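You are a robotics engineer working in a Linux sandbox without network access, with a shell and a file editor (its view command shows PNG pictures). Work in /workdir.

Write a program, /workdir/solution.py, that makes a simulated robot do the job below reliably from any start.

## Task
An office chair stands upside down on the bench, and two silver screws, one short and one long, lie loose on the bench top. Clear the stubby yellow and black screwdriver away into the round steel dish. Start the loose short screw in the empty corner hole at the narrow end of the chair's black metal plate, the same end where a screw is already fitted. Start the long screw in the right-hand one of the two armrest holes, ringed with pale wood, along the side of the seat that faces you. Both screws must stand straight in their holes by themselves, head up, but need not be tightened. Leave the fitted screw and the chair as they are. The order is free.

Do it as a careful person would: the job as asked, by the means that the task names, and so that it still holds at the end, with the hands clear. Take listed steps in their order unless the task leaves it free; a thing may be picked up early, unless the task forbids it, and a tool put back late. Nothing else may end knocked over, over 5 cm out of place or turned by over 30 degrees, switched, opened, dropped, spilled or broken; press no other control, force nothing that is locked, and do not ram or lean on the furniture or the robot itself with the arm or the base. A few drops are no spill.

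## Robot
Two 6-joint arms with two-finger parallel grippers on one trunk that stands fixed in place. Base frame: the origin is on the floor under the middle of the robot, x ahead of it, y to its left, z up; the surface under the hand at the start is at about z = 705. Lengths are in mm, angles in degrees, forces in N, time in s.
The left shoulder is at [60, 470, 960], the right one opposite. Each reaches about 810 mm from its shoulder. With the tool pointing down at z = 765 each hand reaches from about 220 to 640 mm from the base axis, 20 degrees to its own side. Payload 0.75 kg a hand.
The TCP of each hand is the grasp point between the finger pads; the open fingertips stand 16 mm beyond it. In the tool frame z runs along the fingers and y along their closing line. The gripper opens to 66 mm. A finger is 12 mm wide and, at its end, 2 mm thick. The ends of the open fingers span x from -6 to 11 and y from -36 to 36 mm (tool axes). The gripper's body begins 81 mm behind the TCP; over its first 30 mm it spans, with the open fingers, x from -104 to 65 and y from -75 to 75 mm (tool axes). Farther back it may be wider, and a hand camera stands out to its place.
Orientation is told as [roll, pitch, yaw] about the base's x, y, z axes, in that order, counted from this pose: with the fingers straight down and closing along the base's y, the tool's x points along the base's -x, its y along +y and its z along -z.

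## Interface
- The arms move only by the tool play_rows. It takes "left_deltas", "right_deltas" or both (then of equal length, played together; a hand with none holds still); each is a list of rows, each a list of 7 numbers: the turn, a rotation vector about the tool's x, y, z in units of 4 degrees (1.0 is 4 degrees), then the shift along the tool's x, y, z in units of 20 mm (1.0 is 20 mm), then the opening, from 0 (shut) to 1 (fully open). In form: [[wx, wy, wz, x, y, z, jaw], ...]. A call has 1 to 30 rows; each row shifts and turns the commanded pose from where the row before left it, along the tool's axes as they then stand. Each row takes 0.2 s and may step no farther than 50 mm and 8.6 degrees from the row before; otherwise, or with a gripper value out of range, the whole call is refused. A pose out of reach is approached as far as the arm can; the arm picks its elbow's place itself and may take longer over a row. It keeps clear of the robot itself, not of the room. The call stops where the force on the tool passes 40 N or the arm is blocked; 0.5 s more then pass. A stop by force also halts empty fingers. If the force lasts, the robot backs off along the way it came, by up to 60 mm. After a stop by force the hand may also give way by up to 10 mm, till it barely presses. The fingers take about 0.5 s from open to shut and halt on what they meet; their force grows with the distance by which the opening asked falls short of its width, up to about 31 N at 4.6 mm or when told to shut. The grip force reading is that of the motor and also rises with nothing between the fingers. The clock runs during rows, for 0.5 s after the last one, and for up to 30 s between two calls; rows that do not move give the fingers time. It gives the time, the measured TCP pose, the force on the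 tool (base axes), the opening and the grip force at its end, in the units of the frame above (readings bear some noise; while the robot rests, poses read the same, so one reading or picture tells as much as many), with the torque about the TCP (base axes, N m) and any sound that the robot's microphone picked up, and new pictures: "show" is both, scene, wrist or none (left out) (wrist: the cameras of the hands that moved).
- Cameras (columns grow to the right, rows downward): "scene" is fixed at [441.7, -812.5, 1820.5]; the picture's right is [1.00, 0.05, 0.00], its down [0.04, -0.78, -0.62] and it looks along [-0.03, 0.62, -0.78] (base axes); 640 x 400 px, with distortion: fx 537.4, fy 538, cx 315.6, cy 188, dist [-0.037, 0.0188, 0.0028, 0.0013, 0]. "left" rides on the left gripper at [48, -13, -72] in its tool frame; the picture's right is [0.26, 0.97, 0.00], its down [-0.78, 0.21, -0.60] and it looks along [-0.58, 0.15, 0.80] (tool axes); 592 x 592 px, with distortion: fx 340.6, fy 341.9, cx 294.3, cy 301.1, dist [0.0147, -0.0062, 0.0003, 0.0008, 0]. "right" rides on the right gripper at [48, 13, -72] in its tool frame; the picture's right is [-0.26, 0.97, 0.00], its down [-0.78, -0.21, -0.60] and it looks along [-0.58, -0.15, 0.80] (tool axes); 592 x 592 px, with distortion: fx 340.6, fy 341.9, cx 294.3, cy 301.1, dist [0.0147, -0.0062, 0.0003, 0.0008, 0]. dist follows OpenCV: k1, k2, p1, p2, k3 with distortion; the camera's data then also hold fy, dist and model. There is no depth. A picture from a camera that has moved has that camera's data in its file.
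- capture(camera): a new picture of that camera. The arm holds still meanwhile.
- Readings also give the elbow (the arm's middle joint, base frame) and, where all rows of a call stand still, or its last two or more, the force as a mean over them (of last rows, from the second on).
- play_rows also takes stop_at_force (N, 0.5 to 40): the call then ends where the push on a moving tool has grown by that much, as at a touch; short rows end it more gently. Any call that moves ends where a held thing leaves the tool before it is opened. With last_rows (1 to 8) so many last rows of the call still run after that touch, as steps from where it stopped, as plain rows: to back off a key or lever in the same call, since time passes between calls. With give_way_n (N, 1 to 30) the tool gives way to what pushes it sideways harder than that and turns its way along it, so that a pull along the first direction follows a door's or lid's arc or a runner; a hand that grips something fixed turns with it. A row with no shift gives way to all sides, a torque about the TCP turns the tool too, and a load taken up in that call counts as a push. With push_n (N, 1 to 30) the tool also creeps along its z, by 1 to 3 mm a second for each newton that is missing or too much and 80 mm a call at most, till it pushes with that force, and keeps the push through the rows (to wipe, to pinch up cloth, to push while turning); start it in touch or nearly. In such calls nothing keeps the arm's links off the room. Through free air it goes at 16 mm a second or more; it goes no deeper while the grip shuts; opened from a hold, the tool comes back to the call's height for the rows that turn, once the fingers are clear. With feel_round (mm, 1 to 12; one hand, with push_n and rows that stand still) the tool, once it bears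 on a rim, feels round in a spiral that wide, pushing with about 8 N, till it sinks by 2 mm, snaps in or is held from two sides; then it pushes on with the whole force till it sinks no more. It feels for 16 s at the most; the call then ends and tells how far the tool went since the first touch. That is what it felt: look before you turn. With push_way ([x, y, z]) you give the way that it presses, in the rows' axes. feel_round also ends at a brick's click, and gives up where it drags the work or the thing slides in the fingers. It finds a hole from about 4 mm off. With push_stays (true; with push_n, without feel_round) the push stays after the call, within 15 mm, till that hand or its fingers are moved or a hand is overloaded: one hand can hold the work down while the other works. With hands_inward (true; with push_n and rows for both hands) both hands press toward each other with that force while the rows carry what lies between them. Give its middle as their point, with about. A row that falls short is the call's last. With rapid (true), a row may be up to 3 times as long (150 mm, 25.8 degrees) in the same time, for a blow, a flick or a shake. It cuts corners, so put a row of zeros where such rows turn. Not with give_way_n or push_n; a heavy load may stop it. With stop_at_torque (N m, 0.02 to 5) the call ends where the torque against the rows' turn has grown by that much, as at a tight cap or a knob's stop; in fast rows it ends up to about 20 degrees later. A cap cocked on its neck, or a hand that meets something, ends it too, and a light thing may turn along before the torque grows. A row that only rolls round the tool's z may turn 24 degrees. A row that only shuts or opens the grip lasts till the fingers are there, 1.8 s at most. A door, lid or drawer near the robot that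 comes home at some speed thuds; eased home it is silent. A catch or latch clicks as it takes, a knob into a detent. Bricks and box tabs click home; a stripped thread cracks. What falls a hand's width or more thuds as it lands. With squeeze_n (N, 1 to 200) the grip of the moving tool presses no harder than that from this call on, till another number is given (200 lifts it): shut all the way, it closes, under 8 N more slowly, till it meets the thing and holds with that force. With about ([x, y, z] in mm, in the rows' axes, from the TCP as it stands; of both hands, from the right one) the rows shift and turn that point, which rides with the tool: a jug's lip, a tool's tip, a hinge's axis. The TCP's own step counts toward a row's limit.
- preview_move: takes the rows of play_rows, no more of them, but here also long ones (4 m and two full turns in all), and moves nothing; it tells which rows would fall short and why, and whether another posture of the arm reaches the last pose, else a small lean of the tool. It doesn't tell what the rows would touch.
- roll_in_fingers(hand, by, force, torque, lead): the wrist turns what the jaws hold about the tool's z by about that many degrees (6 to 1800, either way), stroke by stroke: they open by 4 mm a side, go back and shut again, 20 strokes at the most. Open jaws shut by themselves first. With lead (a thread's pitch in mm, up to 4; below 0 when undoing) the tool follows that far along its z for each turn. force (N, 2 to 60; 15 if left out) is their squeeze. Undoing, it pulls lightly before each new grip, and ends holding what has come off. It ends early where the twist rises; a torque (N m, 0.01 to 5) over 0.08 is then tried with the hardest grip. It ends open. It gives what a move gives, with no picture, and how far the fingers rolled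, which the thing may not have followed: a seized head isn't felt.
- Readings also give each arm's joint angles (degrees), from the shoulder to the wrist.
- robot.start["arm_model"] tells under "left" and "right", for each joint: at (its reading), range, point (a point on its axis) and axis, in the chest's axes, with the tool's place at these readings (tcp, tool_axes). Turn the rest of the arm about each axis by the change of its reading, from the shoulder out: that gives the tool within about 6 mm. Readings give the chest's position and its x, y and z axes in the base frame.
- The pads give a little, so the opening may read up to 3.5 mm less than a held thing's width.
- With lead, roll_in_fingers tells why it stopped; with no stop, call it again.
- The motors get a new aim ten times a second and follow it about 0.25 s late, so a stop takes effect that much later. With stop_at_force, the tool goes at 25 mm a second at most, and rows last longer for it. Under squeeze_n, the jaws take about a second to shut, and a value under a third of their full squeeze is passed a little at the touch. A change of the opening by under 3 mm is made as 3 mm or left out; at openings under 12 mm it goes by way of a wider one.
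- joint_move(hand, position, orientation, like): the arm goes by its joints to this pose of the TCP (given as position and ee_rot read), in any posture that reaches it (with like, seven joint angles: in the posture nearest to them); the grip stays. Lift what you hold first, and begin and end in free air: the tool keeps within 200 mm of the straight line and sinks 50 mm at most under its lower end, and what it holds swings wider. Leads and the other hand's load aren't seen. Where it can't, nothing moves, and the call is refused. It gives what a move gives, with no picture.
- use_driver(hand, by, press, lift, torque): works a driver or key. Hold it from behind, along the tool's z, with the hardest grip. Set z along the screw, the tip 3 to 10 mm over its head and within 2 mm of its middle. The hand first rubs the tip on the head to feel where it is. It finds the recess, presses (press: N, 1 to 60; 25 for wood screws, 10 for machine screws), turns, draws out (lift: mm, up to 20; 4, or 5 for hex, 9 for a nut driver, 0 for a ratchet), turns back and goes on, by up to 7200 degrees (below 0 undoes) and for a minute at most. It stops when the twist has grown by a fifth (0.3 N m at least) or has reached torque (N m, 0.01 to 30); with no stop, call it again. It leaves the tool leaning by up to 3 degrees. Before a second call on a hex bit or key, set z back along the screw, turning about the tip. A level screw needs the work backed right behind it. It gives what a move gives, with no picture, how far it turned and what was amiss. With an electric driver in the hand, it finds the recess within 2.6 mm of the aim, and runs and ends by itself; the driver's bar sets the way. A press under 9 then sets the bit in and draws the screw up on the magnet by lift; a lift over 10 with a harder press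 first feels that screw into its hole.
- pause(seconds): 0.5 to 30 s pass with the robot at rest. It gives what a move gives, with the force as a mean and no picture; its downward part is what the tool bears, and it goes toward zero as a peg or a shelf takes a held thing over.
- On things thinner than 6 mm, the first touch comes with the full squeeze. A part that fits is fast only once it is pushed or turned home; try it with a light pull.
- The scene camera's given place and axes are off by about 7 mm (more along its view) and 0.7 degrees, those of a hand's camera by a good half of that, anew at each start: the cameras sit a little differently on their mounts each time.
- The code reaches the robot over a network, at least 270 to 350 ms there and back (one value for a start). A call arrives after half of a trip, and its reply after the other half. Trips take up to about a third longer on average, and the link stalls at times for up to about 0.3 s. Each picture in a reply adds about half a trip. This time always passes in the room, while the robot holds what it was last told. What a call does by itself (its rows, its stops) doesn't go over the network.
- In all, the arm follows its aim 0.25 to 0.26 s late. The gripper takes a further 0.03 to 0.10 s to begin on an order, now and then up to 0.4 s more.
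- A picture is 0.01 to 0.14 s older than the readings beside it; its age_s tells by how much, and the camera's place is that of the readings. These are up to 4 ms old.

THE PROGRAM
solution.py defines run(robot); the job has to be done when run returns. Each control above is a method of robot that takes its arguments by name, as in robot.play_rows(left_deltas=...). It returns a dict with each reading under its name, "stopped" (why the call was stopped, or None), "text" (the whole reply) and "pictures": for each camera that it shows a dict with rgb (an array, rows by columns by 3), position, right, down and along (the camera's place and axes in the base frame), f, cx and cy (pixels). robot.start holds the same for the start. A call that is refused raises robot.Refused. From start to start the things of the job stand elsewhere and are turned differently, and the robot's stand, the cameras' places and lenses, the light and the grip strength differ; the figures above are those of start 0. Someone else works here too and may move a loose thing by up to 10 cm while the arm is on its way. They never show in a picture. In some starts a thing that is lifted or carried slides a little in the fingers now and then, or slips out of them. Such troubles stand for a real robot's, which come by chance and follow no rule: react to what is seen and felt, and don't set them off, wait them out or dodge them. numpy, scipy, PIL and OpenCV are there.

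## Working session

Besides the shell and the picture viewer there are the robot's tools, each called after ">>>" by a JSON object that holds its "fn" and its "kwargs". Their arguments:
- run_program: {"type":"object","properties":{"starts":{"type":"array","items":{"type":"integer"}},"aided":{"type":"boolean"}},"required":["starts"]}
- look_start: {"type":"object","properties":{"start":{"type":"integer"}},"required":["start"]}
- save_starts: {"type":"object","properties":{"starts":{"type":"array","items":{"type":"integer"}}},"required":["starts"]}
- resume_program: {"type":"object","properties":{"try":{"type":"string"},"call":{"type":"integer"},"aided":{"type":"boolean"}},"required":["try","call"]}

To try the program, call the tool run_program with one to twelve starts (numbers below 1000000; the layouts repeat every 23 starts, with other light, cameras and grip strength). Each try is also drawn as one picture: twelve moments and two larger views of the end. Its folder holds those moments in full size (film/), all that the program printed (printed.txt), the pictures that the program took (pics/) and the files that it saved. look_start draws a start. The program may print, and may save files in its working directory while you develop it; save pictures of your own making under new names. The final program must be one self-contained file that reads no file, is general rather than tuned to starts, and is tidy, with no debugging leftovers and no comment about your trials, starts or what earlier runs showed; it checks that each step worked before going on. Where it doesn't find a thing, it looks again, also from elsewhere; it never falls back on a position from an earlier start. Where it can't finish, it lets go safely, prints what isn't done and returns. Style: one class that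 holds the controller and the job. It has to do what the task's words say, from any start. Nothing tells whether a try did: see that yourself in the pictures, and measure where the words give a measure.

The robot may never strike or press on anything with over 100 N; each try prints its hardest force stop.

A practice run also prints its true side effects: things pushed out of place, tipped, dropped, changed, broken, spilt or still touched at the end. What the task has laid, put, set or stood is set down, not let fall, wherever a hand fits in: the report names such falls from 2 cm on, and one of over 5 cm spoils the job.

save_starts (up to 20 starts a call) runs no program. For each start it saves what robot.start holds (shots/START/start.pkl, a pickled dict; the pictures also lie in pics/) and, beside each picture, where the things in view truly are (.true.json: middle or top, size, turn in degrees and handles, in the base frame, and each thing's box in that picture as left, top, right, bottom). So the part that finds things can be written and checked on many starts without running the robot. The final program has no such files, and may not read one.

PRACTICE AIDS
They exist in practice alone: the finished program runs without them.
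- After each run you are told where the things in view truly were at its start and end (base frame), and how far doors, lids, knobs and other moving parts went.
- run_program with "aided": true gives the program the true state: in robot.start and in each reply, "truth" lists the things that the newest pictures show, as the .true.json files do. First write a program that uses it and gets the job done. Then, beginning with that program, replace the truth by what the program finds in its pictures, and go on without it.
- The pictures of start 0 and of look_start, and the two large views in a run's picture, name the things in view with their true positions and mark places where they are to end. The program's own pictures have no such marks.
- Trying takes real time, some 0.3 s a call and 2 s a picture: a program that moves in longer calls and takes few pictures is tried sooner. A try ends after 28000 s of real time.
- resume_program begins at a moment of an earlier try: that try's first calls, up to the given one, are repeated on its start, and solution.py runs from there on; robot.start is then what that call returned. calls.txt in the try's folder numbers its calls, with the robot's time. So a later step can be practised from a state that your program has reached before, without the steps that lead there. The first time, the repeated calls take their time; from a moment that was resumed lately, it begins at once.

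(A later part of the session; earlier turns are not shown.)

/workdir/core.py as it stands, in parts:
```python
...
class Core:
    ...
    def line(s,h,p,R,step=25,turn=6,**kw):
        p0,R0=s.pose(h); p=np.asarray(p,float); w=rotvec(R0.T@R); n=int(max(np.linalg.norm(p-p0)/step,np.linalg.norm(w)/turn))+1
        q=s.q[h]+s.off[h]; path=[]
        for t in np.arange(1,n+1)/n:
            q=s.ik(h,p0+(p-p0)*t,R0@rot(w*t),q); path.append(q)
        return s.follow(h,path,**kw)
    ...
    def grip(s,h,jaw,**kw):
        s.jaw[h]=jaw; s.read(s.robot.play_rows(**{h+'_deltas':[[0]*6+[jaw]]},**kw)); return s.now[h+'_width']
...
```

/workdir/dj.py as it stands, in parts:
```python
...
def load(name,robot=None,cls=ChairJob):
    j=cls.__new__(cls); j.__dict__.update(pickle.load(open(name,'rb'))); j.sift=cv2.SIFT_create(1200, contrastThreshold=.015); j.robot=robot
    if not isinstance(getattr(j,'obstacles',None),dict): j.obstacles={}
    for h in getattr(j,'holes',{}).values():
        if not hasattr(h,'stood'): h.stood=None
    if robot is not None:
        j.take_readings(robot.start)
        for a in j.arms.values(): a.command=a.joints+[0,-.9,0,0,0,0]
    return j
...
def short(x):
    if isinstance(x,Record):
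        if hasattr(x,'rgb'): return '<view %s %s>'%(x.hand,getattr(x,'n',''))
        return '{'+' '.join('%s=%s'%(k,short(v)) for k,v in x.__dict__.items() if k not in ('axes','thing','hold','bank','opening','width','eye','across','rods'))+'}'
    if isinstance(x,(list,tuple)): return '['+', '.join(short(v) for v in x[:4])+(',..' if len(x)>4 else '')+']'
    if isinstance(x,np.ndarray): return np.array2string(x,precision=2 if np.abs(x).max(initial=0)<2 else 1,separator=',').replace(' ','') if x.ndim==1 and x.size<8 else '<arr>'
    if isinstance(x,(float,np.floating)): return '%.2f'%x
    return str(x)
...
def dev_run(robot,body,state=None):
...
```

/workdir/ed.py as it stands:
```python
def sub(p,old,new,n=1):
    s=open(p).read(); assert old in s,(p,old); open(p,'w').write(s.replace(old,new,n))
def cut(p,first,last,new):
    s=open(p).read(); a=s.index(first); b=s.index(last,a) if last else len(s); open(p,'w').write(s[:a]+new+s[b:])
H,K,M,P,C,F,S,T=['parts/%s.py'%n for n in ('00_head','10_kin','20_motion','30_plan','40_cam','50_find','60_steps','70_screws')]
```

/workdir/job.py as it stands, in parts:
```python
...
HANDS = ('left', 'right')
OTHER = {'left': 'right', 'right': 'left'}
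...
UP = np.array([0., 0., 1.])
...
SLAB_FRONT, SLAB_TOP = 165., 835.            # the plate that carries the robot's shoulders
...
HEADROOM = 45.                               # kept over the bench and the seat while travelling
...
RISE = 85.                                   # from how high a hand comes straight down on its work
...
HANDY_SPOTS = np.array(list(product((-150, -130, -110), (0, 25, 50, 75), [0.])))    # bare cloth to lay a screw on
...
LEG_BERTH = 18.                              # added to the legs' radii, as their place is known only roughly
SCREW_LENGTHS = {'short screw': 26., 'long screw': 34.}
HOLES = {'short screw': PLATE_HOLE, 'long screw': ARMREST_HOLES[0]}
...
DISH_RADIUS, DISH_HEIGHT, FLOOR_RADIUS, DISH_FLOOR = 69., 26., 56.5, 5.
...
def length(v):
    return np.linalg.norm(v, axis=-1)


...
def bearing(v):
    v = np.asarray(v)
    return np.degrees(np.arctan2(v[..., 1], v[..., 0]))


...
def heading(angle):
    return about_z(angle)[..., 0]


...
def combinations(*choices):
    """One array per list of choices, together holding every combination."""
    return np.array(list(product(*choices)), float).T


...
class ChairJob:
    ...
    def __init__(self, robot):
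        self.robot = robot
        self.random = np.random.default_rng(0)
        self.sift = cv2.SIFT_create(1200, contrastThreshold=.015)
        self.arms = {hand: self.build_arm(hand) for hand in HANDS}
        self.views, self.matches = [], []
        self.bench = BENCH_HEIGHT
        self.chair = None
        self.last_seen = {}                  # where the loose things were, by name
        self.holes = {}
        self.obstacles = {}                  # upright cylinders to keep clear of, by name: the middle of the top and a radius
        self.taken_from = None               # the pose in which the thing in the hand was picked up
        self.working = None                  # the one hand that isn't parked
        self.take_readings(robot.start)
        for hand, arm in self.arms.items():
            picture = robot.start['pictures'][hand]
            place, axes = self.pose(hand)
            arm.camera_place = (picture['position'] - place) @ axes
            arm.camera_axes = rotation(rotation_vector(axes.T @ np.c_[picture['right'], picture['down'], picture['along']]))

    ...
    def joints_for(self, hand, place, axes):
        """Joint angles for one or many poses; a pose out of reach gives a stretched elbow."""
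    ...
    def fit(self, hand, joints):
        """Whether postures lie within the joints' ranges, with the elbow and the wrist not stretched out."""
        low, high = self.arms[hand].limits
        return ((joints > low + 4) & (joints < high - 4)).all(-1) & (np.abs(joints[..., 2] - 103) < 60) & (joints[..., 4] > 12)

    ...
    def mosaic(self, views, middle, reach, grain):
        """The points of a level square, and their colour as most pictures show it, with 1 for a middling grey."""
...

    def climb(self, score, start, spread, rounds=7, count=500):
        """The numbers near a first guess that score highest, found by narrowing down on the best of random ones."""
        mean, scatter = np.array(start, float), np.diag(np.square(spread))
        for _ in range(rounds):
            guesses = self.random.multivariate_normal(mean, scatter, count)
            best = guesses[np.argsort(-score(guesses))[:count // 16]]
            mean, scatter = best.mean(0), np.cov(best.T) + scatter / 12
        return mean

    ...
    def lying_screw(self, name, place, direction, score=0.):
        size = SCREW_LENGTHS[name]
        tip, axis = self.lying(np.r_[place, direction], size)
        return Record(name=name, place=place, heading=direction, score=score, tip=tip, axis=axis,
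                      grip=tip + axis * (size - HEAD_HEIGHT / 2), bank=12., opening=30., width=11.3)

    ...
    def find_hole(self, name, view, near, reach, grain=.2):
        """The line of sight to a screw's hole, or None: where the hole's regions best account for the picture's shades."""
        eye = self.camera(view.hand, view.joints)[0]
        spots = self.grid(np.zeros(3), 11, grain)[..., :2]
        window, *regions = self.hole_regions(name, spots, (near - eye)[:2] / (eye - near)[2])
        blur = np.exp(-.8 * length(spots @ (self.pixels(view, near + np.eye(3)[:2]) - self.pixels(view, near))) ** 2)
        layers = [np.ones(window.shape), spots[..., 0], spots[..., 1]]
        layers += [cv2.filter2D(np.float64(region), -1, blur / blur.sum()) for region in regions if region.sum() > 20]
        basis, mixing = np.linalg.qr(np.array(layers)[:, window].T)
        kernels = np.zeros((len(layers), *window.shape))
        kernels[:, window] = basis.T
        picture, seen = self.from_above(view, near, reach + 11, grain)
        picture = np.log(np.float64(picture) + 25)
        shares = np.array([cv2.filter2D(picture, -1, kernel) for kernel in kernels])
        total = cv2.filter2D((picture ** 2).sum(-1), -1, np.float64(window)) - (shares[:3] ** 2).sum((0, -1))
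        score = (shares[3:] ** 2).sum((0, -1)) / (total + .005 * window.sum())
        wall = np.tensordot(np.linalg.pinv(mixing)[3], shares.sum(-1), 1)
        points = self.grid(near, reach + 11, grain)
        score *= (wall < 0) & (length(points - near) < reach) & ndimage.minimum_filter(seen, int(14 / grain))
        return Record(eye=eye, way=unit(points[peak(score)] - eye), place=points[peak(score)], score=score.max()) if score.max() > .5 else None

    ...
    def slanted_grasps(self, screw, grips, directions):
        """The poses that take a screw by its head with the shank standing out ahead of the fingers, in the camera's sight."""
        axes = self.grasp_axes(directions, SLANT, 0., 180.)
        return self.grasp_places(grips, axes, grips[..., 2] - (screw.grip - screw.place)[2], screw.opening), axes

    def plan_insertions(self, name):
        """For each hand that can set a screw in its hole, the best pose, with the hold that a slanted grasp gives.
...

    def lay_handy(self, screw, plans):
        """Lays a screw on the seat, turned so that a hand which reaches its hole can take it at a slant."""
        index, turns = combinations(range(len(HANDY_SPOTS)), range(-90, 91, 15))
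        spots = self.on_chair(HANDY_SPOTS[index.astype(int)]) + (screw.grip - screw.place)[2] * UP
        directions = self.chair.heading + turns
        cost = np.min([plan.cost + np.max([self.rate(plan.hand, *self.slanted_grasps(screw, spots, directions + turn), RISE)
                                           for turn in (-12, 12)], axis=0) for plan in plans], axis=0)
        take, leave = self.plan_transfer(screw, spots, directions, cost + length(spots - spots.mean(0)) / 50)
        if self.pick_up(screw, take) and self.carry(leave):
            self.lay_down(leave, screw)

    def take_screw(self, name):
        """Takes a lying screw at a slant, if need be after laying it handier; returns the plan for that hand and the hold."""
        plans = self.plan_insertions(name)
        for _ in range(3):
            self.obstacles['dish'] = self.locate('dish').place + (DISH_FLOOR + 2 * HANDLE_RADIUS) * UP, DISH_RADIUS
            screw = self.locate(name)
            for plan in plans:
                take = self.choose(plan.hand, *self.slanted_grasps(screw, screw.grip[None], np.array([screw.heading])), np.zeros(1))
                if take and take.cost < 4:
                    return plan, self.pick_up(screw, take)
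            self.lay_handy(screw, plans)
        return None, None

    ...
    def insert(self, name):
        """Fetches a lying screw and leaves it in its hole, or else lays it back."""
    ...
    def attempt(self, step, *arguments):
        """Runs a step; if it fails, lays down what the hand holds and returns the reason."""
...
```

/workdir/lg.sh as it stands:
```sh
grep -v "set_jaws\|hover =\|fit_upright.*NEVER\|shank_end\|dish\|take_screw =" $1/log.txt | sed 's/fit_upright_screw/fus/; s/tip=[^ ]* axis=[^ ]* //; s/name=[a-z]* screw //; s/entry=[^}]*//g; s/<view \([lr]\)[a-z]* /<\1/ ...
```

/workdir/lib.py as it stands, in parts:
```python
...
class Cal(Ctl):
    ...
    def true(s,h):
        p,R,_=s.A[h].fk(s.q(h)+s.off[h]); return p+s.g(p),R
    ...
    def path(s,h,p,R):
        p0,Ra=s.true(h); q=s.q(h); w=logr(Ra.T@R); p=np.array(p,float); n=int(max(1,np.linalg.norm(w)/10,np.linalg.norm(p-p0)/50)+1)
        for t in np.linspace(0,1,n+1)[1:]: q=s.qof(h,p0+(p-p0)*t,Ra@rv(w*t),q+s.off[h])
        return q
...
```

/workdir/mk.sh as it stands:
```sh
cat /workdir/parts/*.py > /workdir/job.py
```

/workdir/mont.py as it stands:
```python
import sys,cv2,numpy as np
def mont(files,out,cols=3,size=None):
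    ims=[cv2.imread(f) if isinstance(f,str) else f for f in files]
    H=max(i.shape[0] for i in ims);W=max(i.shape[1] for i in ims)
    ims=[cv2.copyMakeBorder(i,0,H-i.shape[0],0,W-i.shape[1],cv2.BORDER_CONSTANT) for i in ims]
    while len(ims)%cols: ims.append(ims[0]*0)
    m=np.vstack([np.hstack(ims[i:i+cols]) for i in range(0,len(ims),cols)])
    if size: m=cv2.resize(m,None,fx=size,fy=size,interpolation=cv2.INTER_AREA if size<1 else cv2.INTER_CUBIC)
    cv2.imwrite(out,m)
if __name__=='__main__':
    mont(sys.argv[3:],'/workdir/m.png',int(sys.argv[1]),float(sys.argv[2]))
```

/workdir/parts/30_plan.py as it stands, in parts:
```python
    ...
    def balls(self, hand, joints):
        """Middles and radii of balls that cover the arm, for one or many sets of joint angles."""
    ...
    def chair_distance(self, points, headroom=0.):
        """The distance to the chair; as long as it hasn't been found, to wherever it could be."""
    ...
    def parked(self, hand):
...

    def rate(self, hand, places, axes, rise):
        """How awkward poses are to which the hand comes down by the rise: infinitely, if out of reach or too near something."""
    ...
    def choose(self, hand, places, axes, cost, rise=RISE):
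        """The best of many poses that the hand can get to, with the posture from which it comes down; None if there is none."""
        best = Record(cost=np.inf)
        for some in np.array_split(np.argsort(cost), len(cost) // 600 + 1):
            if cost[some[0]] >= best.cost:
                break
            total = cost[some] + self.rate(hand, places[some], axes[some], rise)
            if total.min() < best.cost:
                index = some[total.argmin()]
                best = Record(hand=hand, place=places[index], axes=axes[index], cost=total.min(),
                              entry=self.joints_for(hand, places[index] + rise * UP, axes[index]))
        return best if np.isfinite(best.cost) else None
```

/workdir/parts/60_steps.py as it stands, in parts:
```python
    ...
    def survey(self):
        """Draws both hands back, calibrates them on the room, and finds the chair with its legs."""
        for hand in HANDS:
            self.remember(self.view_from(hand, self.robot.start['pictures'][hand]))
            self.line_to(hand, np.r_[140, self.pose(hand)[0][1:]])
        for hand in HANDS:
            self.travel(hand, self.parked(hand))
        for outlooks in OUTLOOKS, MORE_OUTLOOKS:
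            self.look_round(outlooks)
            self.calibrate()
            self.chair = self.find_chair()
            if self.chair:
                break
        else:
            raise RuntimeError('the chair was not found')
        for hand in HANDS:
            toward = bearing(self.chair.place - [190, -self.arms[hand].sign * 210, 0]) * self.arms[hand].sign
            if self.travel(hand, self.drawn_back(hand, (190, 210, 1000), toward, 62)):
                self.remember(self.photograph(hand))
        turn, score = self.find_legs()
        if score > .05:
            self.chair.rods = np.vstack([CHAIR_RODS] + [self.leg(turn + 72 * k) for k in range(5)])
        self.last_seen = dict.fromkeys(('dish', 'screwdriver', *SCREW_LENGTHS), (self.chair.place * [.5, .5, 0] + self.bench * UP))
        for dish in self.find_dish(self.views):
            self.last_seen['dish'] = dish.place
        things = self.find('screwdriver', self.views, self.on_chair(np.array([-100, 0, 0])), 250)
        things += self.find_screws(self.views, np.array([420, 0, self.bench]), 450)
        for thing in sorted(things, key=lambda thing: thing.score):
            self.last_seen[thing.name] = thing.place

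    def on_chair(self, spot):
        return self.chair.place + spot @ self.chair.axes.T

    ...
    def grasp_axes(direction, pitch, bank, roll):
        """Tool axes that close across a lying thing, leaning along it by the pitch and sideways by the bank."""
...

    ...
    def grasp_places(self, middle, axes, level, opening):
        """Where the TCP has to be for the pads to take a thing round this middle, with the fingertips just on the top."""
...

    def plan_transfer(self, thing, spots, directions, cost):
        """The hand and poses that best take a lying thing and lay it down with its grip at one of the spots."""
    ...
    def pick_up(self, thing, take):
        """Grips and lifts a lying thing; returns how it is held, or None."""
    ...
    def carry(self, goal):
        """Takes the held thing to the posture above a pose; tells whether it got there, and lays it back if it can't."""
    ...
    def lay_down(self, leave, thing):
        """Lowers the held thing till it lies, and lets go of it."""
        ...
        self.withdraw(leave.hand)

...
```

```bash
cd /workdir; cat > t29.py <<'E'
from dj import *
import json,glob,sys
FILES=dict([(3,'runs/035_start3/at_c35.pkl'),(14,'runs/035_start14/at_c36.pkl'),(9,'runs/029_start9/at_survey.pkl')]+[(n,'runs/028_start%d/state.pkl'%n) for n in (4,2,1,5,20,0,15)])
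def get(n):
    j=load(FILES[n]); j.chair.berth=LEG_BERTH; j.holes={}; j.random=np.random.default_rng(0)
    T={t['name']:t for p in glob.glob('shots/%d/pics/*.true.json'%n) for t in json.load(open(p))['things']}
    j.obstacles={'dish':(np.r_[T['screw dish']['centre'][:2],741],DISH_RADIUS)}; S={}
    for name in SCREW_LENGTHS:
        j.holes[name]=Record(place=j.on_chair(HOLES[name]),depth=5+HOLES[name][2])
        S[name]=j.lying_screw(name,np.r_[T[name]['centre'][:2],705.],{'short screw':59,'long screw':-22}[name]-45*(n in (5,14,20)))
    return j,S
def why(j,hand,place,axes,rise=RISE):
    out=[]
    for p,hr,b in ((place,0,8),(place+rise*UP,HEADROOM,0)):
        q=j.joints_for(hand,p,axes); low,high=j.arms[hand].limits
        if not j.fit(hand,q): out.append('J'+''.join(str(k) for k in range(6) if not(low[k]+4<q[k]<high[k]-4))+'e'*int(abs(q[2]-103)>=60)+'w'*int(q[4]<=12)); continue
        P,r=j.balls(hand,q); x,z=P[:,0],P[:,2]; o,orr=j.balls(OTHER[hand],j.parked(OTHER[hand]))
        g={'bench':z-j.bench-hr,'slab':np.hypot(np.maximum(x-SLAB_FRONT,0),np.maximum(z-SLAB_TOP,0))-5,'oth':(length(P[:,None]-o)-orr).min(-1)-10,'chair':j.chair_distance(P,hr)}
        for k,(top,rad) in j.obstacles.items(): g[k[:4]]=np.hypot(np.maximum(length(P[:,:2]-top[:2])-rad,0),np.maximum(z-top[2],0))
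        k=min(g,key=lambda k:(g[k]-r).min()); v=(g[k]-r)+b
        if v.min()<=13: out.append('%s%d:%d'%(k,v.argmin(),v.min()))
    return '/'.join(out) or 'ok%.0f'%j.rate(hand,place[None],axes[None],rise)[0]
if __name__=='__main__':
  for n in map(int,sys.argv[1:]):
    j,S=get(n); print('START',n,'legs',[round(bearing(j.chair.axes@r[3:6])) for r in j.chair.rods[3::2]])
    for name,s in S.items():
        print(name,s.place)
        for hand in HANDS:
            for roll in 0,180:
                print(' take',hand,roll,[why(j,hand,j.grasp_places(s.grip,a,705,30),a) for p in (-36,-18,0,18,36) for a in [j.grasp_axes(s.heading,p,0,roll)]])
    for hand in HANDS:
        for sp in ((-150,0,0),(-150,75,0)):
            g=j.on_chair(np.array(sp))+6.5*UP
            print(' slant',hand,sp,[why(j,hand,*j.slanted_grasps(s,g,j.chair.heading+t)) for t in range(-90,91,30)])
            for roll in 0,180: print('   lay',roll,[why(j,hand,j.grasp_places(g,a,785,30),a) for t in range(-90,91,30) for a in [j.grasp_axes(j.chair.heading+t,0,0,roll)]])
E
python3 t29.py 14 9 | tr -d "'"; python3 -c "
from dj import *
j=load('runs/035_start3/at_c35.pkl'); a=j.arms['left']; print(a.limits,a.upper,a.fore,a.hand,a.bend)"
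```

```text
START 14 legs [-18, 54, 126, -162, -90]
short screw [ 664. -268.  705.]
 take left 0 [J1e/J1e, J1e/J1e, J1e/J1e, J1e/J1e, J1e/J1e]
 take left 180 [J1e/J1e, J1e/J1e, J1e/J1e, J1e/J1e, J1e/J1e]
 take right 0 [J1e/J14e, J1e/J1e, J1e/J1e, chair22:-58/chair4:-65, chair22:-61/chair4:-74]
 take right 180 [J15e/J145e, J15e/J15e, J15e/J15e, J5/J5, chair18:-62/chair4:-74]
long screw [368.  37. 705.]
 take left 0 [J1e/J14e, J1, ok2, ok2, Jw/Jw]
 take left 180 [J1e/J14e, J1, ok2, ok2, Jw/Jw]
 take right 0 [chair18:-3/chair18:-11, chair18:12, J1e/J1e, J1e/J1e, J1e/J1e]
 take right 180 [ok2, ok3, J1e/J1e, J1e/J1e, J1e/J1e]
 slant left (-150, 0, 0) [J1e/J1e, J1e/J1e, J1e/J1e, J1e/J1e, J1e/J1e, J1e/J1e, J1e/J1e]
   lay 0 [J1e/J1e, J1e/J1e, J1e/J1e, J1e/J1e, J1e/J1e, J1e/J1e, J1e/J1e]
   lay 180 [J1e/J1e, J1e/J1e, J1e/J1e, J1e/J1e, J1e/J1e, J1e/J1e, J1e/J1e]
 slant left (-150, 75, 0) [J1e/J1e, J1e/J1e, J1e/J1e, J15e/J15e, J1e/J1e, J1e/J1e, J1e/J1e]
   lay 0 [J1e/J1e, J1e/J1e, J1e/J1e, J1e/J1e, J1e/J1e, J1e/J1e, J1e/J1e]
   lay 180 [J1e/J1e, J1e/J1e, J1e/J1e, J15e/J15e, J1e/J1e, J1e/J1e, J1e/J1e]
 slant right (-150, 0, 0) [Je, chair10:-20, chair11:-13, chair12:6, ok2, chair5:9, Jw/chair8:-10]
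   lay 0 [J5/J5, chair5:-16/chair12:-41, chair5:-16/chair12:-41, chair5:-16/chair12:-41, chair5:-16/chair12:-41, chair5:-16/chair12:-41, chair5:-16/chair12:-41]
   lay 180 [chair5:-16/chair12:-41, chair5:-16/chair12:-41, chair5:-16/chair12:-41, chair5:-16/chair12:-41, chair5:-16/chair12:-41, chair5:-16/chair12:-41, J5/J5]
 slant right (-150, 75, 0) [J14e/J14e, J1e/J14e, J1e/Je, chair10:-13, chair11:-2, chair5:9/chair5:1, Jw/chair5:-14]
   lay 0 [J5/J5, chair4:-8/chair10:-44, chair4:-8/chair10:-44, chair4:-8/chair10:-44, chair4:-8/chair10:-44, chair4:-8/chair10:-44, chair4:-8/chair10:-44]
   lay 180 [chair4:-8/chair10:-44, chair4:-8/chair10:-44, chair4:-8/chair10:-44, chair4:-8/chair10:-44, chair4:-8/chair10:-44, chair4:-8/chair10:-44, J5/J5]
START 9 legs [26, 98, 170, -118, -46]
short screw [709. -20. 705.]
 take left 0 [J1e/J1e, J1e/J1e, J1e/J1e, J1e/J1e, J1e/J1e]
 take left 180 [J1e/J1e, J1e/J1e, J1e/J1e, J1e/J1e, J1e/J1e]
 take right 0 [J1e/J14e, J1e/J1e, J1e/J1e, J1e/J1e, J1e/J1e]
 take right 180 [J1e/J14e, J1e/J1e, J1e/J1e, J1e/J1e, J1e/J1e]
long screw [285. -14. 705.]
 take left 0 [J1e/J1e, chair18:0/chair18:12, ok2, ok2, slab13:-17/slab19:0]
 take left 180 [J1e/J1e, ok3, slab18:0, slab18:-24/slab18:-4, slab18:-33/slab18:-40]
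 take right 0 [chair18:-16/chair18:-23, chair18:0/chair18:12, ok2, ok2, slab13:-17/slab19:0]
 take right 180 [ok2, ok1, slab18:0, slab18:-24/slab18:-4, slab18:-33/slab18:-40]
 slant left (-150, 0, 0) [J1e/J1e, J1e/J15e, J1e/J1e, J1e/J1e, J1e/J1e, J1e/J1e, J1e/J14e]
   lay 0 [J1e/J1e, J1e/J1e, J1e/J1e, J1e/J1e, J1e/J1e, J1e/J1e, J1e/J1e]
   lay 180 [J1e/J1e, J15e/J15e, J1e/J1e, J1e/J1e, J1e/J1e, J1e/J1e, J1e/J1e]
 slant left (-150, 75, 0) [J1e/J1e, ok4, Je, J1e/J1e, J1e/J1e, J1e/J1e, J1e/J14e]
   lay 0 [J1e/J1e, J1e/J1e, J1e/J1e, J1e/J1e, J1e/J1e, J1e/J1e, J1e/J1e]
   lay 180 [J1e/J1e, J1e/J1e, J1e/J1e, J1e/J1e, J1e/J1e, J1e/J1e, J1e/J1e]
 slant right (-150, 0, 0) [J1e/J1e, Je, chair11:-7, ok3, ok4, ok3, ok2]
   lay 0 [chair12:-35, chair12:-35, chair12:-35, chair12:-35, chair12:-35, chair12:-35, chair12:-35]
   lay 180 [chair12:-35, chair12:-35, chair12:-35, chair12:-35, J5/J5, chair12:-35, chair12:-35]
 slant right (-150, 75, 0) [J1e/J14e, J1e/J1e, Je, chair11:-7, chair12:4, ok3, ok2]
   lay 0 [J1e/J1e, J1e/J1e, J1e/J1e, J1e/J1e, J1e/J1e, J1e/J1e, J1e/J1e]
   lay 180 [J1e/J1e, J1e/J1e, J1e/J1e, J1e/J1e, J1e/J1e, J1e/J1e, J1e/J1e]
[[-175. -104.    2. -175. -105. -175.]
 [ 175.   70.  178.  175.  126.  175.]] 305.8410698385683 300.0222325095259 199.8137132431105 11.22474598992287
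```

```bash
cd /workdir; sed -i "s/for t in json.load(open(p))\['things'\]}/for t in json.load(open(p))['things'] if 'screw' not in t['name'][-5:] or t['centre'][2]<720}/" t29.py t28.py; cat > t30.py <<'E'
from t29 import *
from mont import mont
ims=[]
for n in (3,1,2,9,4,14,5,20):
    j,S=get(n)
    points,colour=j.mosaic(j.views[:16],np.array([400,0,705.]),480,6.)
    shade=np.log(colour); usual=np.median(shade[length(points-S['long screw'].place)<70],axis=0); d=cv2.GaussianBlur(shade-usual,(0,0),1)
    plain=(np.abs(d.mean(2))<.4)&(np.ptp(d,axis=2)<.15)&(colour!=1).any(2)&(j.chair_distance(points)>0)&(points[...,0]>SLAB_FRONT+40)
    room=ndimage.distance_transform_edt(plain)*6
    im=np.clip(colour*90,0,255).astype(np.uint8)[...,::-1].copy()
    im[~plain]//=2
    im=cv2.resize(im,None,fx=3,fy=3,interpolation=cv2.INTER_NEAREST)
    s=S['short screw']; D=np.arange(-180,180,15.)
    for a,b in zip(*np.nonzero(room>45)):
        if a%5 or b%5: continue
        g=np.tile(points[a,b]+6.5*UP,(len(D),1))
        for hand,c in zip(HANDS,((0,255,0),(0,0,255))):
            r=j.rate(hand,*j.slanted_grasps(s,g,D),RISE)
            for dd in D[r<4]:
                e=heading(dd)*7; cv2.line(im,(int(b*3),int(a*3)),(int(b*3+e[1]),int(a*3+e[0])),c,1)
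        cv2.circle(im,(int(b*3),int(a*3)),1,(255,255,255),-1)
    im=im[::-1,::-1][90:370].copy(); cv2.putText(im,str(n),(3,14),0,.5,(0,255,255)); ims.append(im)
mont(ims,'m.png',3,1.1)
E
python3 t30.py
```

```text
(no output)
```

View /workdir/m.png

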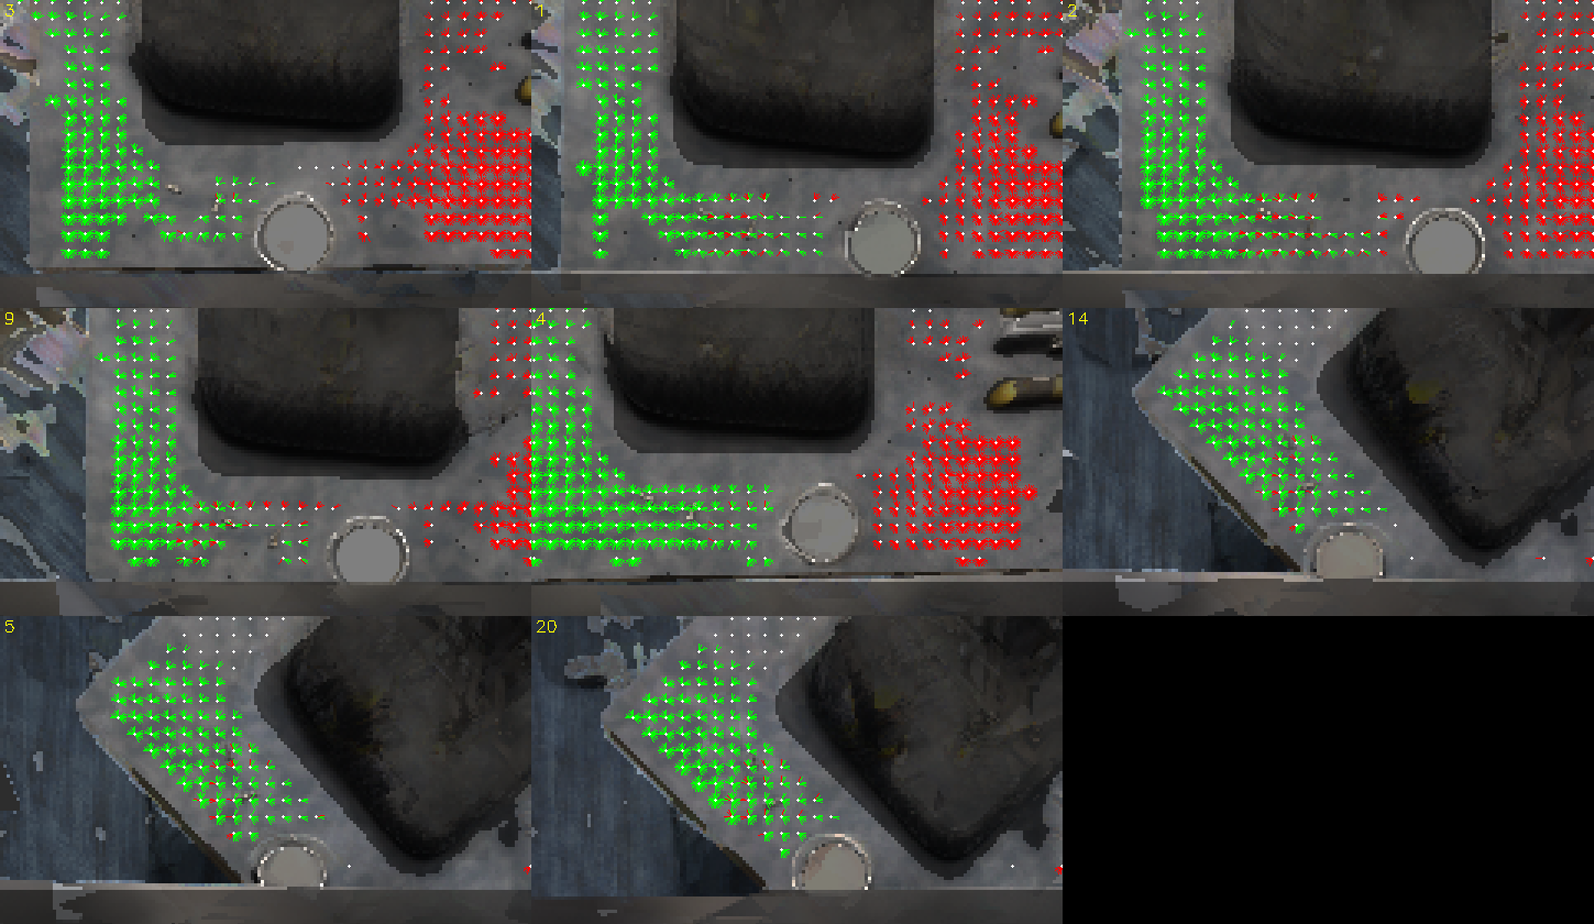

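```bash
cd /workdir; cat > e1.py <<'E'
from ed import *
sub(F,"    def climb(",'''    def find_bare_bench(self, near):
        """Points of the bench with room round them: it looks there as it does round a point that is known to be on it."""
        points, colour = self.mosaic(self.views, np.array([400, 0, self.bench]), 480, 6.)
        shade = cv2.GaussianBlur(np.log(colour), (0, 0), 1)
        shade -= np.median(shade[length(points - near) < 70], axis=0)
        plain = (np.abs(shade.mean(2)) < .4) & (np.ptp(shade, axis=2) < .15) & (colour != 1).any(2)
        plain &= (self.chair_distance(points) > 0) & (points[..., 0] > SLAB_FRONT + 40)
        return points[ndimage.distance_transform_edt(plain, 6.) > 45]

    def climb(''')
cut(T,"    def lay_handy(","    def take_screw(",'''    def lay_handy(self, screw, plans):
        """Lays a screw on bare bench or cloth, turned so that a hand which reaches its hole can take it at a slant.

        If no hand gets it to such a place, it is laid where one of those hands can at least take it over.
        """
        spots = np.vstack([self.random.permutation(self.bare_bench)[:400], self.on_chair(HANDY_SPOTS)])
        for name, place in self.last_seen.items():
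            spots = spots[length(spots - place) > {'dish': DISH_RADIUS + 45, screw.name: 0}.get(name, 65)]
        index, directions = combinations(range(len(spots)), range(0, 360, 15))
        floors = spots[index.astype(int)]
        grips = floors + (screw.grip - screw.place)[2] * UP
        slanted = [self.slanted_grasps(screw, grips, directions + turn) for turn in (-10, 10)]
        straight = self.grasp_axes(directions, 0., 0., 0.)
        cost = np.min([plan.cost + np.minimum(np.max([self.rate(plan.hand, *grasps, RISE) for grasps in slanted], axis=0),
                                              self.rate(plan.hand, floors + 16 * UP, straight, RISE) + 12) for plan in plans], axis=0)
        good = np.isfinite(cost)
        take, leave = self.plan_transfer(screw, grips[good], directions[good], (cost + length(grips - screw.grip) / 200)[good])
        if self.pick_up(screw, take) and self.carry(leave):
            self.lay_down(leave, screw)

''')
sub(S,"            self.last_seen[thing.name] = thing.place\n\n    def on_chair","            self.last_seen[thing.name] = thing.place\n        self.bare_bench = self.find_bare_bench(self.last_seen['long screw'])\n\n    def on_chair")
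sub(H,"        self.chair = None\n","        self.chair = self.bare_bench = None\n")
sub(P,"            if cost[some[0]] >= best.cost:","            if cost[some].min(initial=np.inf) >= best.cost:")
E
python3 e1.py && sh mk.sh && cat > t28.py <<'E'
from t29 import *
for n in FILES:
    j,S=get(n); j.views=j.views[:16]; j.bare_bench=j.find_bare_bench(S['long screw'].place)
    j.last_seen={k:s.place for k,s in S.items()}; j.last_seen['dish']=j.obstacles['dish'][0]*[1,1,0]+705*UP
    print('start',n,len(j.bare_bench))
    for name,s in S.items():
        t0=time.time(); plans=j.plan_insertions(name)
        d=[(p.hand,round(p.cost,1),round(bearing(p.axes[:,2])),round(j.rate(p.hand,*j.slanted_grasps(s,s.grip[None],np.array([s.heading])),RISE)[0],1)) for p in plans]
        def pu(screw,take): print('   take',take.hand,round(take.cost,1),end=' '); return True
        def ca(leave): print('leave',round(leave.cost,1),short(leave.place),round(bearing(leave.axes[:,1])),end=' '); return False
        j.pick_up=pu; j.carry=ca
        print(' ',name,'berth',j.chair.berth,d,end='')
        try: j.lay_handy(s,plans)
        except RuntimeError as e: print(e,end='')
        print(' %.0fs'%(time.time()-t0))
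        j.obstacles[name]=(j.holes[name].place+20*UP,13); j.last_seen[name]=j.holes[name].place
E
python3 t28.py 2>&1 | sed 's/np.float64//g'
```

```text
start 3 5890
  short screw berth 18.0 [('left', (2.6), -58, (2.1))]   take left 1.5 leave 6.2 [346.,204.,721.] 120  4s
  long screw berth 18.0 [('right', (1.0), 12, (inf)), ('left', (1.8), -28, (inf))]   take left 1.5 leave 5.3 [292.,84.,721.] -30  3s
start 14 3136
  short screw berth 18.0 [('right', (6.0), -52, (inf))]   take left 2.0 leave 10.5 [406.,90.,722.2] 165  0s
  long screw berth 18.0 [('right', (0.7), 30, (inf)), ('left', (3.5), -64, (inf))]   take left 1.5 leave 4.9 [334.,60.,721.] -165  3s
start 9 3784
  short screw berth 18.0 [('right', (2.2), 16, (inf)), ('left', (3.9), -44, (2.3))]   take left 1.5 leave 6.3 [280.,96.,721.] 15  3s
  long screw berth 18.0 [('right', (0.9), 10, (inf))]   take right 1.5 leave 4.9 [316.,-90.,721.] 30  1s
start 4 5641
  short screw berth 18.0 [('left', (1.9), -56, (1.8))]   take left 1.5 leave 5.3 [358.,252.,721.] -60  4s
  long screw berth 18.0 [('right', (0.9), 22, (inf)), ('left', (1.0), -14, (inf))]   take left 1.5 leave 4.4 [316.,192.,721.] 180  4s
start 2 5312
  short screw berth 18.0 [('left', (2.7), -18, (1.8)), ('right', (3.8), 42, (3.3))]   take left 1.5 leave 6.1 [322.,96.,721.] 150  5s
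  long screw berth 18.0 [('right', (1.0), 12, (inf)), ('left', (2.3), -34, (inf))]   take right 2.0 leave 4.3 [268.,0.,722.2] -150  3s
start 1 5517
  short screw berth 18.0 [('left', (1.9), -10, (1.8))]   take left 1.5 leave 5.2 [316.,156.,721.] 150  3s
  long screw berth 18.0 [('left', (0.9), -26, (inf)), ('right', (1.0), 14, (inf))]   take left 1.5 leave 4.3 [286.,96.,721.] 165  2s
start 5 3073
  short screw berth 0.0 [('right', (7.6), -54, (inf))]   take left 2.0 leave 11.9 [424.,72.,722.2] 150  0s
  long screw berth 18.0 [('right', (1.4), 4, (inf)), ('left', (3.4), -64, (inf))]   take left 1.5 leave 5.8 [364.,90.,721.] 180  2s
start 20 2694
  short screw berth 0.0 [('right', (7.5), -50, (inf))]   take left 2.0 leave 12.0 [406.,90.,722.2] 150  1s
  long screw berth 18.0 [('right', (1.3), 10, (inf)), ('left', (3.1), -46, (inf))]   take left 1.5 leave 5.9 [328.,90.,721.] -165  3s
start 0 5783
  short screw berth 18.0 [('left', (3.3), -14, (1.8))]   take left 1.5 leave 6.6 [358.,162.,721.] -15  4s
  long screw berth 18.0 [('right', (1.0), 10, (inf)), ('left', (2.1), -28, (inf))]   take left 1.5 leave 4.6 [298.,54.,721.] 30  3s
start 15 6499
  short screw berth 18.0 [('left', (2.6), -58, (1.8))]   take left 1.5 leave 6.0 [346.,162.,721.] 165  4s
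  long screw berth 18.0 [('right', (1.0), 12, (inf)), ('left', (1.5), -26, (inf))]   take left 1.5 leave 4.6 [346.,48.,721.] -75  3s
```

```bash
cd /workdir; python3 - <<'E'
from ed import *
sub('dj.py',"    if robot is not None:\n","    if getattr(j,'bare_bench',None) is None and hasattr(j,'last_seen'):\n        vs=j.views; j.views=vs[:16]; j.bare_bench=j.find_bare_bench(j.last_seen['long screw']); j.views=vs\n    if robot is not None:\n")
E
cat > solution.py <<'E'
import sys; sys.path.insert(0,'/workdir')
from dj import *
def body(j):
    j.steps=[]; j.all=[]; j.obstacles['short screw']=(j.holes['short screw'].place+20*UP,13)
    j.attempt(j.start_screw,'long screw')
def run(robot): dev_run(robot,body,state='/workdir/runs/035_start3/at_c905.pkl')
E
```

```text
(no output)
```

>>> {"fn": "resume_program", "kwargs": {"try": "035_start3", "call": 905, "aided": true}}

```text
start 3: the program ran to its end; ended at 2350 s after 585 calls; force stops 0; side effects: none; picture: runs/043_start3/film.png
truly, at the start (base frame, mm): stubby screwdriver middle [515.0, -56.0, 801.0], turned -17.0 degrees; screw dish middle [274.0, -54.0, 718.0], turned -87.0 degrees; short screw middle [364.0, 169.0, 710.0], turned 0.0 degrees; near left plate hole top [641.0, 80.0, 780.0], turned -102.0 degrees; long screw middle [335.0, 86.0, 710.0], turned -90.0 degrees; near right armrest hole top [510.0, -65.0, 780.0], turned -102.0 degrees; castor middle [399.0, -2.0, 1167.0], turned -102.0 degrees; castor middle [645.0, 251.0, 1167.0], turned -102.0 degrees; castor socket middle [567.0, -296.0, 1135.0], turned to 0.0 degrees (shut 0.0, open 360.0); gas lift middle [700.0, -27.0, 1061.0], slid to -0.0 (shut -100.0, open 0.0); five-star base middle [700.0, -27.0, 1120.0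], turned to -0.0 degrees (shut 0.0, open 360.0); red screwdriver middle [694.0, 143.0, 800.0], turned 174.0 degrees; tilt housing middle [700.0, -34.0, 840.0], turned to -0.0 degrees (shut 0.0, open 12.0)
truly, at the end (base frame, mm): stubby screwdriver middle [280.0, -56.0, 726.0], turned -45.0 degrees; screw dish middle [274.0, -54.0, 718.0], turned -87.0 degrees; short screw middle [643.0, 79.0, 793.0], turned 154.0 degrees; near left plate hole top [641.0, 80.0, 780.0], turned -102.0 degrees; long screw middle [287.0, 76.0, 710.0], turned -50.0 degrees; near right armrest hole top [510.0, -65.0, 780.0], turned -102.0 degrees; castor middle [399.0, -2.0, 1167.0], turned -102.0 degrees; tilt mechanism middle [700.0, -21.0, 803.0], turned -90.0 degrees; chair seat middle [718.0, -14.0, 745.0], turned -102.0 degrees; tilt housing middle [700.0, -34.0, 840.0], turned to -0.0 degrees (shut 0.0, open 12.0)
truly, parts that move: castor socket turns from 0 (shut) to 360 (open) degrees: 0 at the start, 0 to 0 on the way, 0 at the end; gas lift slides from -100 (shut) to 0 (open) mm: -0 at the start, -0.2 to -0 on the way, -0.2 at the end; five-star base turns from 0 (shut) to 360 (open) degrees: -0 at the start, -0 to -0 on the way, -0 at the end; tilt housing turns from 0 (shut) to 12 (open) degrees: -0 at the start, -0 to -0 on the way, -0 at the end; height lever turns from 0 (shut) to 12 (open) degrees: -0 at the start, -0 to -0 on the way, -0 at the end; tension knob turns from 0 (shut) to 1440 (open) degrees: 360 at the start, 360 to 360 on the way, 360 at the end
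796 s
```

```bash
cd /workdir; sh lg.sh runs/043_start3 | grep -v "fus" | head -120
```

```text
>start_screw long screw @905
 >locate_hole long screw @905
 find_hole[<r0>] = {way=[-0.1,0.52,-0.85] place=[509.5,-67.1,785.] score=0.89} @909 0s
 find_hole[<r1>] = {way=[0.67,-0.33,-0.66] place=[506.3,-64.5,785.] score=0.92} @912 0s
 locate_hole = {place=[509.1,-65.7,782.4] depth=5.00 stood=None} @912 23s
 plan_insertions = [{hand=right place=[499.8,-67.7,814.9] cost=1.07 }, {hand=left place=[500.6,-61.5,814.9] cost=1.74 }] @912 0s
 >locate long screw @914
 find[long screw, [<l3>]] = [{place=[331.9,88.7,700.2] heading=-21.25 score=0.26 grip=[318.,94.1,706.8]}] @917 0s
 locate = {place=[331.9,88.7,700.2] heading=-21.25 score=0.26 grip=[318.,94.1,706.8]} @917 11s
 >lay_handy @917
 plan_transfer = [{hand=left place=[318.,94.1,716.2] cost=2.29 }, {hand=left place=[304.,96.,721.] cost=5.14 }] @917 1s
 >pick_up @917
 find[long screw, [<l4>]] = [{place=[331.,89.,700.2] heading=-20.91 score=0.31 grip=[317.,94.3,706.8]}, {name=long screw place=[309.6,85.8,700.2] heading=-144.16 score=0.
 sink[[317.,94.3,716.2]] = [317.8,92.3,720.7] @942 15s
 come_down[[317.,94.3,716.2]] = [317.8,92.3,720.7] @942 16s
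 find[long screw, [<l5>]] = [] @943 0s
 straddle = None @943 20s
 pick_up = None @945 27s
 lay_handy = None @945 30s
 >locate long screw @948
 find[long screw, [<l7>]] = [{place=[331.8,88.6,700.2] heading=-21.70 score=0.26 grip=[317.9,94.2,706.8]}] @950 0s
 locate = {place=[331.8,88.6,700.2] heading=-21.70 score=0.26 grip=[317.9,94.2,706.8]} @950 8s
 >lay_handy @950
 plan_transfer = [{hand=left place=[317.9,94.2,716.2] cost=2.29 }, {hand=left place=[304.,126.,721.] cost=5.24 }] @950 1s
 >pick_up @950
 find[long screw, [<l8>]] = [{place=[332.9,88.8,700.2] heading=-21.50 score=0.33 grip=[319.,94.2,706.8]}] @954 0s
 sink[[319.,94.2,716.2]] = [320.,92.7,721.3] @972 12s
 come_down[[319.,94.2,716.2]] = [320.,92.7,721.3] @972 14s
 find[long screw, [<l9>]] = [{place=[329.8,89.3,704.7] heading=-20.55 score=0.28 grip=[315.8,94.5,711.3]}] @973 0s
 sink[[315.8,94.5,720.7]] = [315.7,91.5,724.6] @982 5s
 come_down[[315.8,94.5,720.7]] = [315.7,91.5,724.6] @982 6s
 find[long screw, [<l10>]] = [{place=[328.1,89.,708.4] heading=-22.06 score=0.18 grip=[314.3,94.6,715.]}] @983 0s
 sink[[314.3,94.6,724.4]] = [312.8,95.2,720.9] @1017 22s
 come_down[[314.3,94.6,724.4]] = [312.8,95.2,720.9] @1017 23s
 find[long screw, [<l11>]] = [] @1018 0s
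 straddle = None @1018 51s
 pick_up = None @1020 61s
 lay_handy = None @1020 64s
 >locate long screw @1022
 find[long screw, [<l13>]] = [{place=[332.,88.9,700.2] heading=-20.82 score=0.25 grip=[318.1,94.1,706.8]}] @1024 0s
 locate = {place=[332.,88.9,700.2] heading=-20.82 score=0.25 grip=[318.1,94.1,706.8]} @1024 9s
 >lay_handy @1024
 plan_transfer = [{hand=left place=[318.1,94.1,716.2] cost=2.29 }, {hand=left place=[292.,114.,721.] cost=5.23 }] @1024 2s
 >pick_up @1024
 find[long screw, [<l14>]] = [{place=[333.2,88.6,700.2] heading=-21.93 score=0.32 grip=[319.4,94.2,706.8]}] @1028 0s
 sink[[319.4,94.2,716.2]] = [319.1,90.8,721.3] @1049 15s
 come_down[[319.4,94.2,716.2]] = [319.1,90.8,721.3] @1049 16s
 find[long screw, [<l15>]] = [{place=[329.8,89.3,704.7] heading=-21.46 score=0.25 grip=[316.,94.8,711.3]}] @1050 0s
 sink[[316.,94.8,720.7]] = [315.8,95.1,720.9] @1072 13s
 come_down[[316.,94.8,720.7]] = [315.8,95.1,720.9] @1072 14s
 find[long screw, [<l16>]] = [{place=[329.9,89.2,704.8] heading=-20.36 score=0.26 grip=[315.9,94.4,711.4]}] @1073 0s
 straddle = {place=[329.9,89.2,704.8] heading=-20.36 score=0.26 grip=[315.9,94.4,711.4]} @1073 36s
 pick_up = None @1077 49s
 lay_handy = None @1077 53s
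 insert = None @1077 196s
 plan_insertions = [{hand=right place=[499.8,-67.7,814.9] cost=1.07 }, {hand=left place=[500.6,-61.5,814.9] cost=1.74 }] @1077 0s
 >locate long screw @1079
 find[long screw, [<l18>]] = [{place=[334.1,84.2,700.2] heading=-28.75 score=0.24 grip=[321.1,91.4,706.8]}] @1081 0s
 locate = {place=[334.1,84.2,700.2] heading=-28.75 score=0.24 grip=[321.1,91.4,706.8]} @1081 8s
 >lay_handy @1081
 plan_transfer = [{hand=left place=[321.1,91.4,716.2] cost=2.29 }, {hand=left place=[304.,108.,721.] cost=5.18 }] @1081 2s
 >pick_up @1081
 find[long screw, [<l19>]] = [{place=[335.1,84.3,700.2] heading=-30.04 score=0.33 grip=[322.1,91.8,706.8]}] @1085 0s
 sink[[322.1,91.8,716.2]] = [324.2,88.4,721.] @1110 18s
 come_down[[322.1,91.8,716.2]] = [324.2,88.4,721.] @1110 19s
 find[long screw, [<l20>]] = [{place=[332.1,85.3,704.9] heading=-29.51 score=0.30 grip=[319.1,92.6,711.5]}] @1111 0s
 sink[[319.1,92.6,720.9]] = [318.2,94.1,720.7] @1129 11s
 come_down[[319.1,92.6,720.9]] = [318.2,94.1,720.7] @1129 12s
 find[long screw, [<l21>]] = [] @1130 0s
 straddle = None @1130 37s
 pick_up = None @1132 49s
 lay_handy = None @1132 52s
 >locate long screw @1134
 find[long screw, [<l23>]] = [{place=[334.2,84.1,700.2] heading=-29.55 score=0.21 grip=[321.2,91.5,706.8]}] @1136 0s
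 locate = {place=[334.2,84.1,700.2] heading=-29.55 score=0.21 grip=[321.2,91.5,706.8]} @1136 8s
 >lay_handy @1136
 plan_transfer = [{hand=left place=[321.2,91.5,716.2] cost=2.29 }, {hand=left place=[292.,84.,721.] cost=5.22 }] @1136 2s
 >pick_up @1136
 find[long screw, [<l24>]] = [{place=[335.4,84.2,700.2] heading=-29.72 score=0.33 grip=[322.5,91.6,706.8]}] @1140 0s
 sink[[322.5,91.6,716.2]] = [323.9,89.5,720.7] @1161 15s
 come_down[[322.5,91.6,716.2]] = [323.9,89.5,720.7] @1161 16s
 find[long screw, [<l25>]] = [{place=[331.5,85.8,704.5] heading=-30.27 score=0.24 grip=[318.6,93.3,711.1]}] @1162 0s
 sink[[318.6,93.3,720.5]] = [319.4,90.8,723.6] @1178 9s
 come_down[[318.6,93.3,720.5]] = [319.4,90.8,723.6] @1178 10s
 find[long screw, [<l26>]] = [] @1179 0s
 straddle = None @1179 32s
 pick_up = None @1181 42s
 lay_handy = None @1181 45s
 >locate long screw @1183
 find[long screw, [<l28>]] = [{place=[334.1,84.5,700.2] heading=-29.13 score=0.21 grip=[321.,91.8,706.8]}] @1185 0s
 locate = {place=[334.1,84.5,700.2] heading=-29.13 score=0.21 grip=[321.,91.8,706.8]} @1185 12s
 >lay_handy @1185
 plan_transfer = [{hand=left place=[321.,91.8,716.2] cost=2.29 }, {hand=left place=[310.,102.,721.] cost=5.14 }] @1185 1s
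 >pick_up @1185
 find[long screw, [<l29>]] = [{place=[335.2,84.2,700.2] heading=-30.38 score=0.34 grip=[322.4,91.8,706.8]}] @1189 0s
 sink[[322.4,91.8,716.2]] = [323.5,89.9,720.8] @1210 17s
 come_down[[322.4,91.8,716.2]] = [323.5,89.9,720.8] @1210 19s
 find[long screw, [<l30>]] = [{place=[332.2,85.1,704.7] heading=-29.79 score=0.28 grip=[319.3,92.5,711.3]}] @1211 0s
 sink[[319.3,92.5,720.7]] = [320.8,93.3,721.9] @1234 15s
 come_down[[319.3,92.5,720.7]] = [320.8,93.3,721.9] @1234 16s
 find[long screw, [<l31>]] = [] @1235 0s
 straddle = None @1235 42s
 pick_up = None @1237 52s
 lay_handy = None @1237 55s
 insert = None @1237 198s
 plan_insertions = [{hand=right place=[499.8,-67.7,814.9] cost=1.07 }, {hand=left place=[500.6,-61.5,814.9] cost=1.74 }] @1237 0s
 >locate long screw @1239
 find[long screw, [<l33>]] = [{place=[333.8,84.6,700.2] heading=-27.84 score=0.21 grip=[320.7,91.6,706.8]}] @1242 0s
 locate = {place=[333.8,84.6,700.2] heading=-27.84 score=0.21 grip=[320.7,91.6,706.8]} @1242 9s
 >lay_handy @1242
 plan_transfer = [{hand=left place=[320.7,91.6,716.2] cost=2.29 }, {hand=left place=[292.,96.,721.] cost=5.21 }] @1242 2s
 >pick_up @1242
 find[long screw, [<l34>]] = [{place=[335.4,84.1,700.2] heading=-29.55 score=0.39 grip=[322.5,91.5,706.8]}] @1246 0s
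 sink[[322.5,91.5,716.2]] = [324.2,88.6,720.7] @1267 15s
 come_down[[322.5,91.5,716.2]] = [324.2,88.6,720.7] @1267 17s
 find[long screw, [<l35>]] = [{place=[332.4,85.2,704.5] heading=-28.81 score=0.28 grip=[319.3,92.4,711.1]}] @1268 0s
 sink[[319.3,92.4,720.5]] = [320.7,92.8,721.4] @1287 12s
 come_down[[319.3,92.4,720.5]] = [320.7,92.8,721.4] @1287 13s
 find[long screw, [<l36>]] = [{place=[332.,85.3,705.2] heading=-29.73 score=0.24 grip=[319.,92.6,711.8]}] @1288 0s
 straddle = {place=[332.,85.3,705.2] heading=-29.73 score=0.24 grip=[319.,92.6,711.8]} @1288 36s
```

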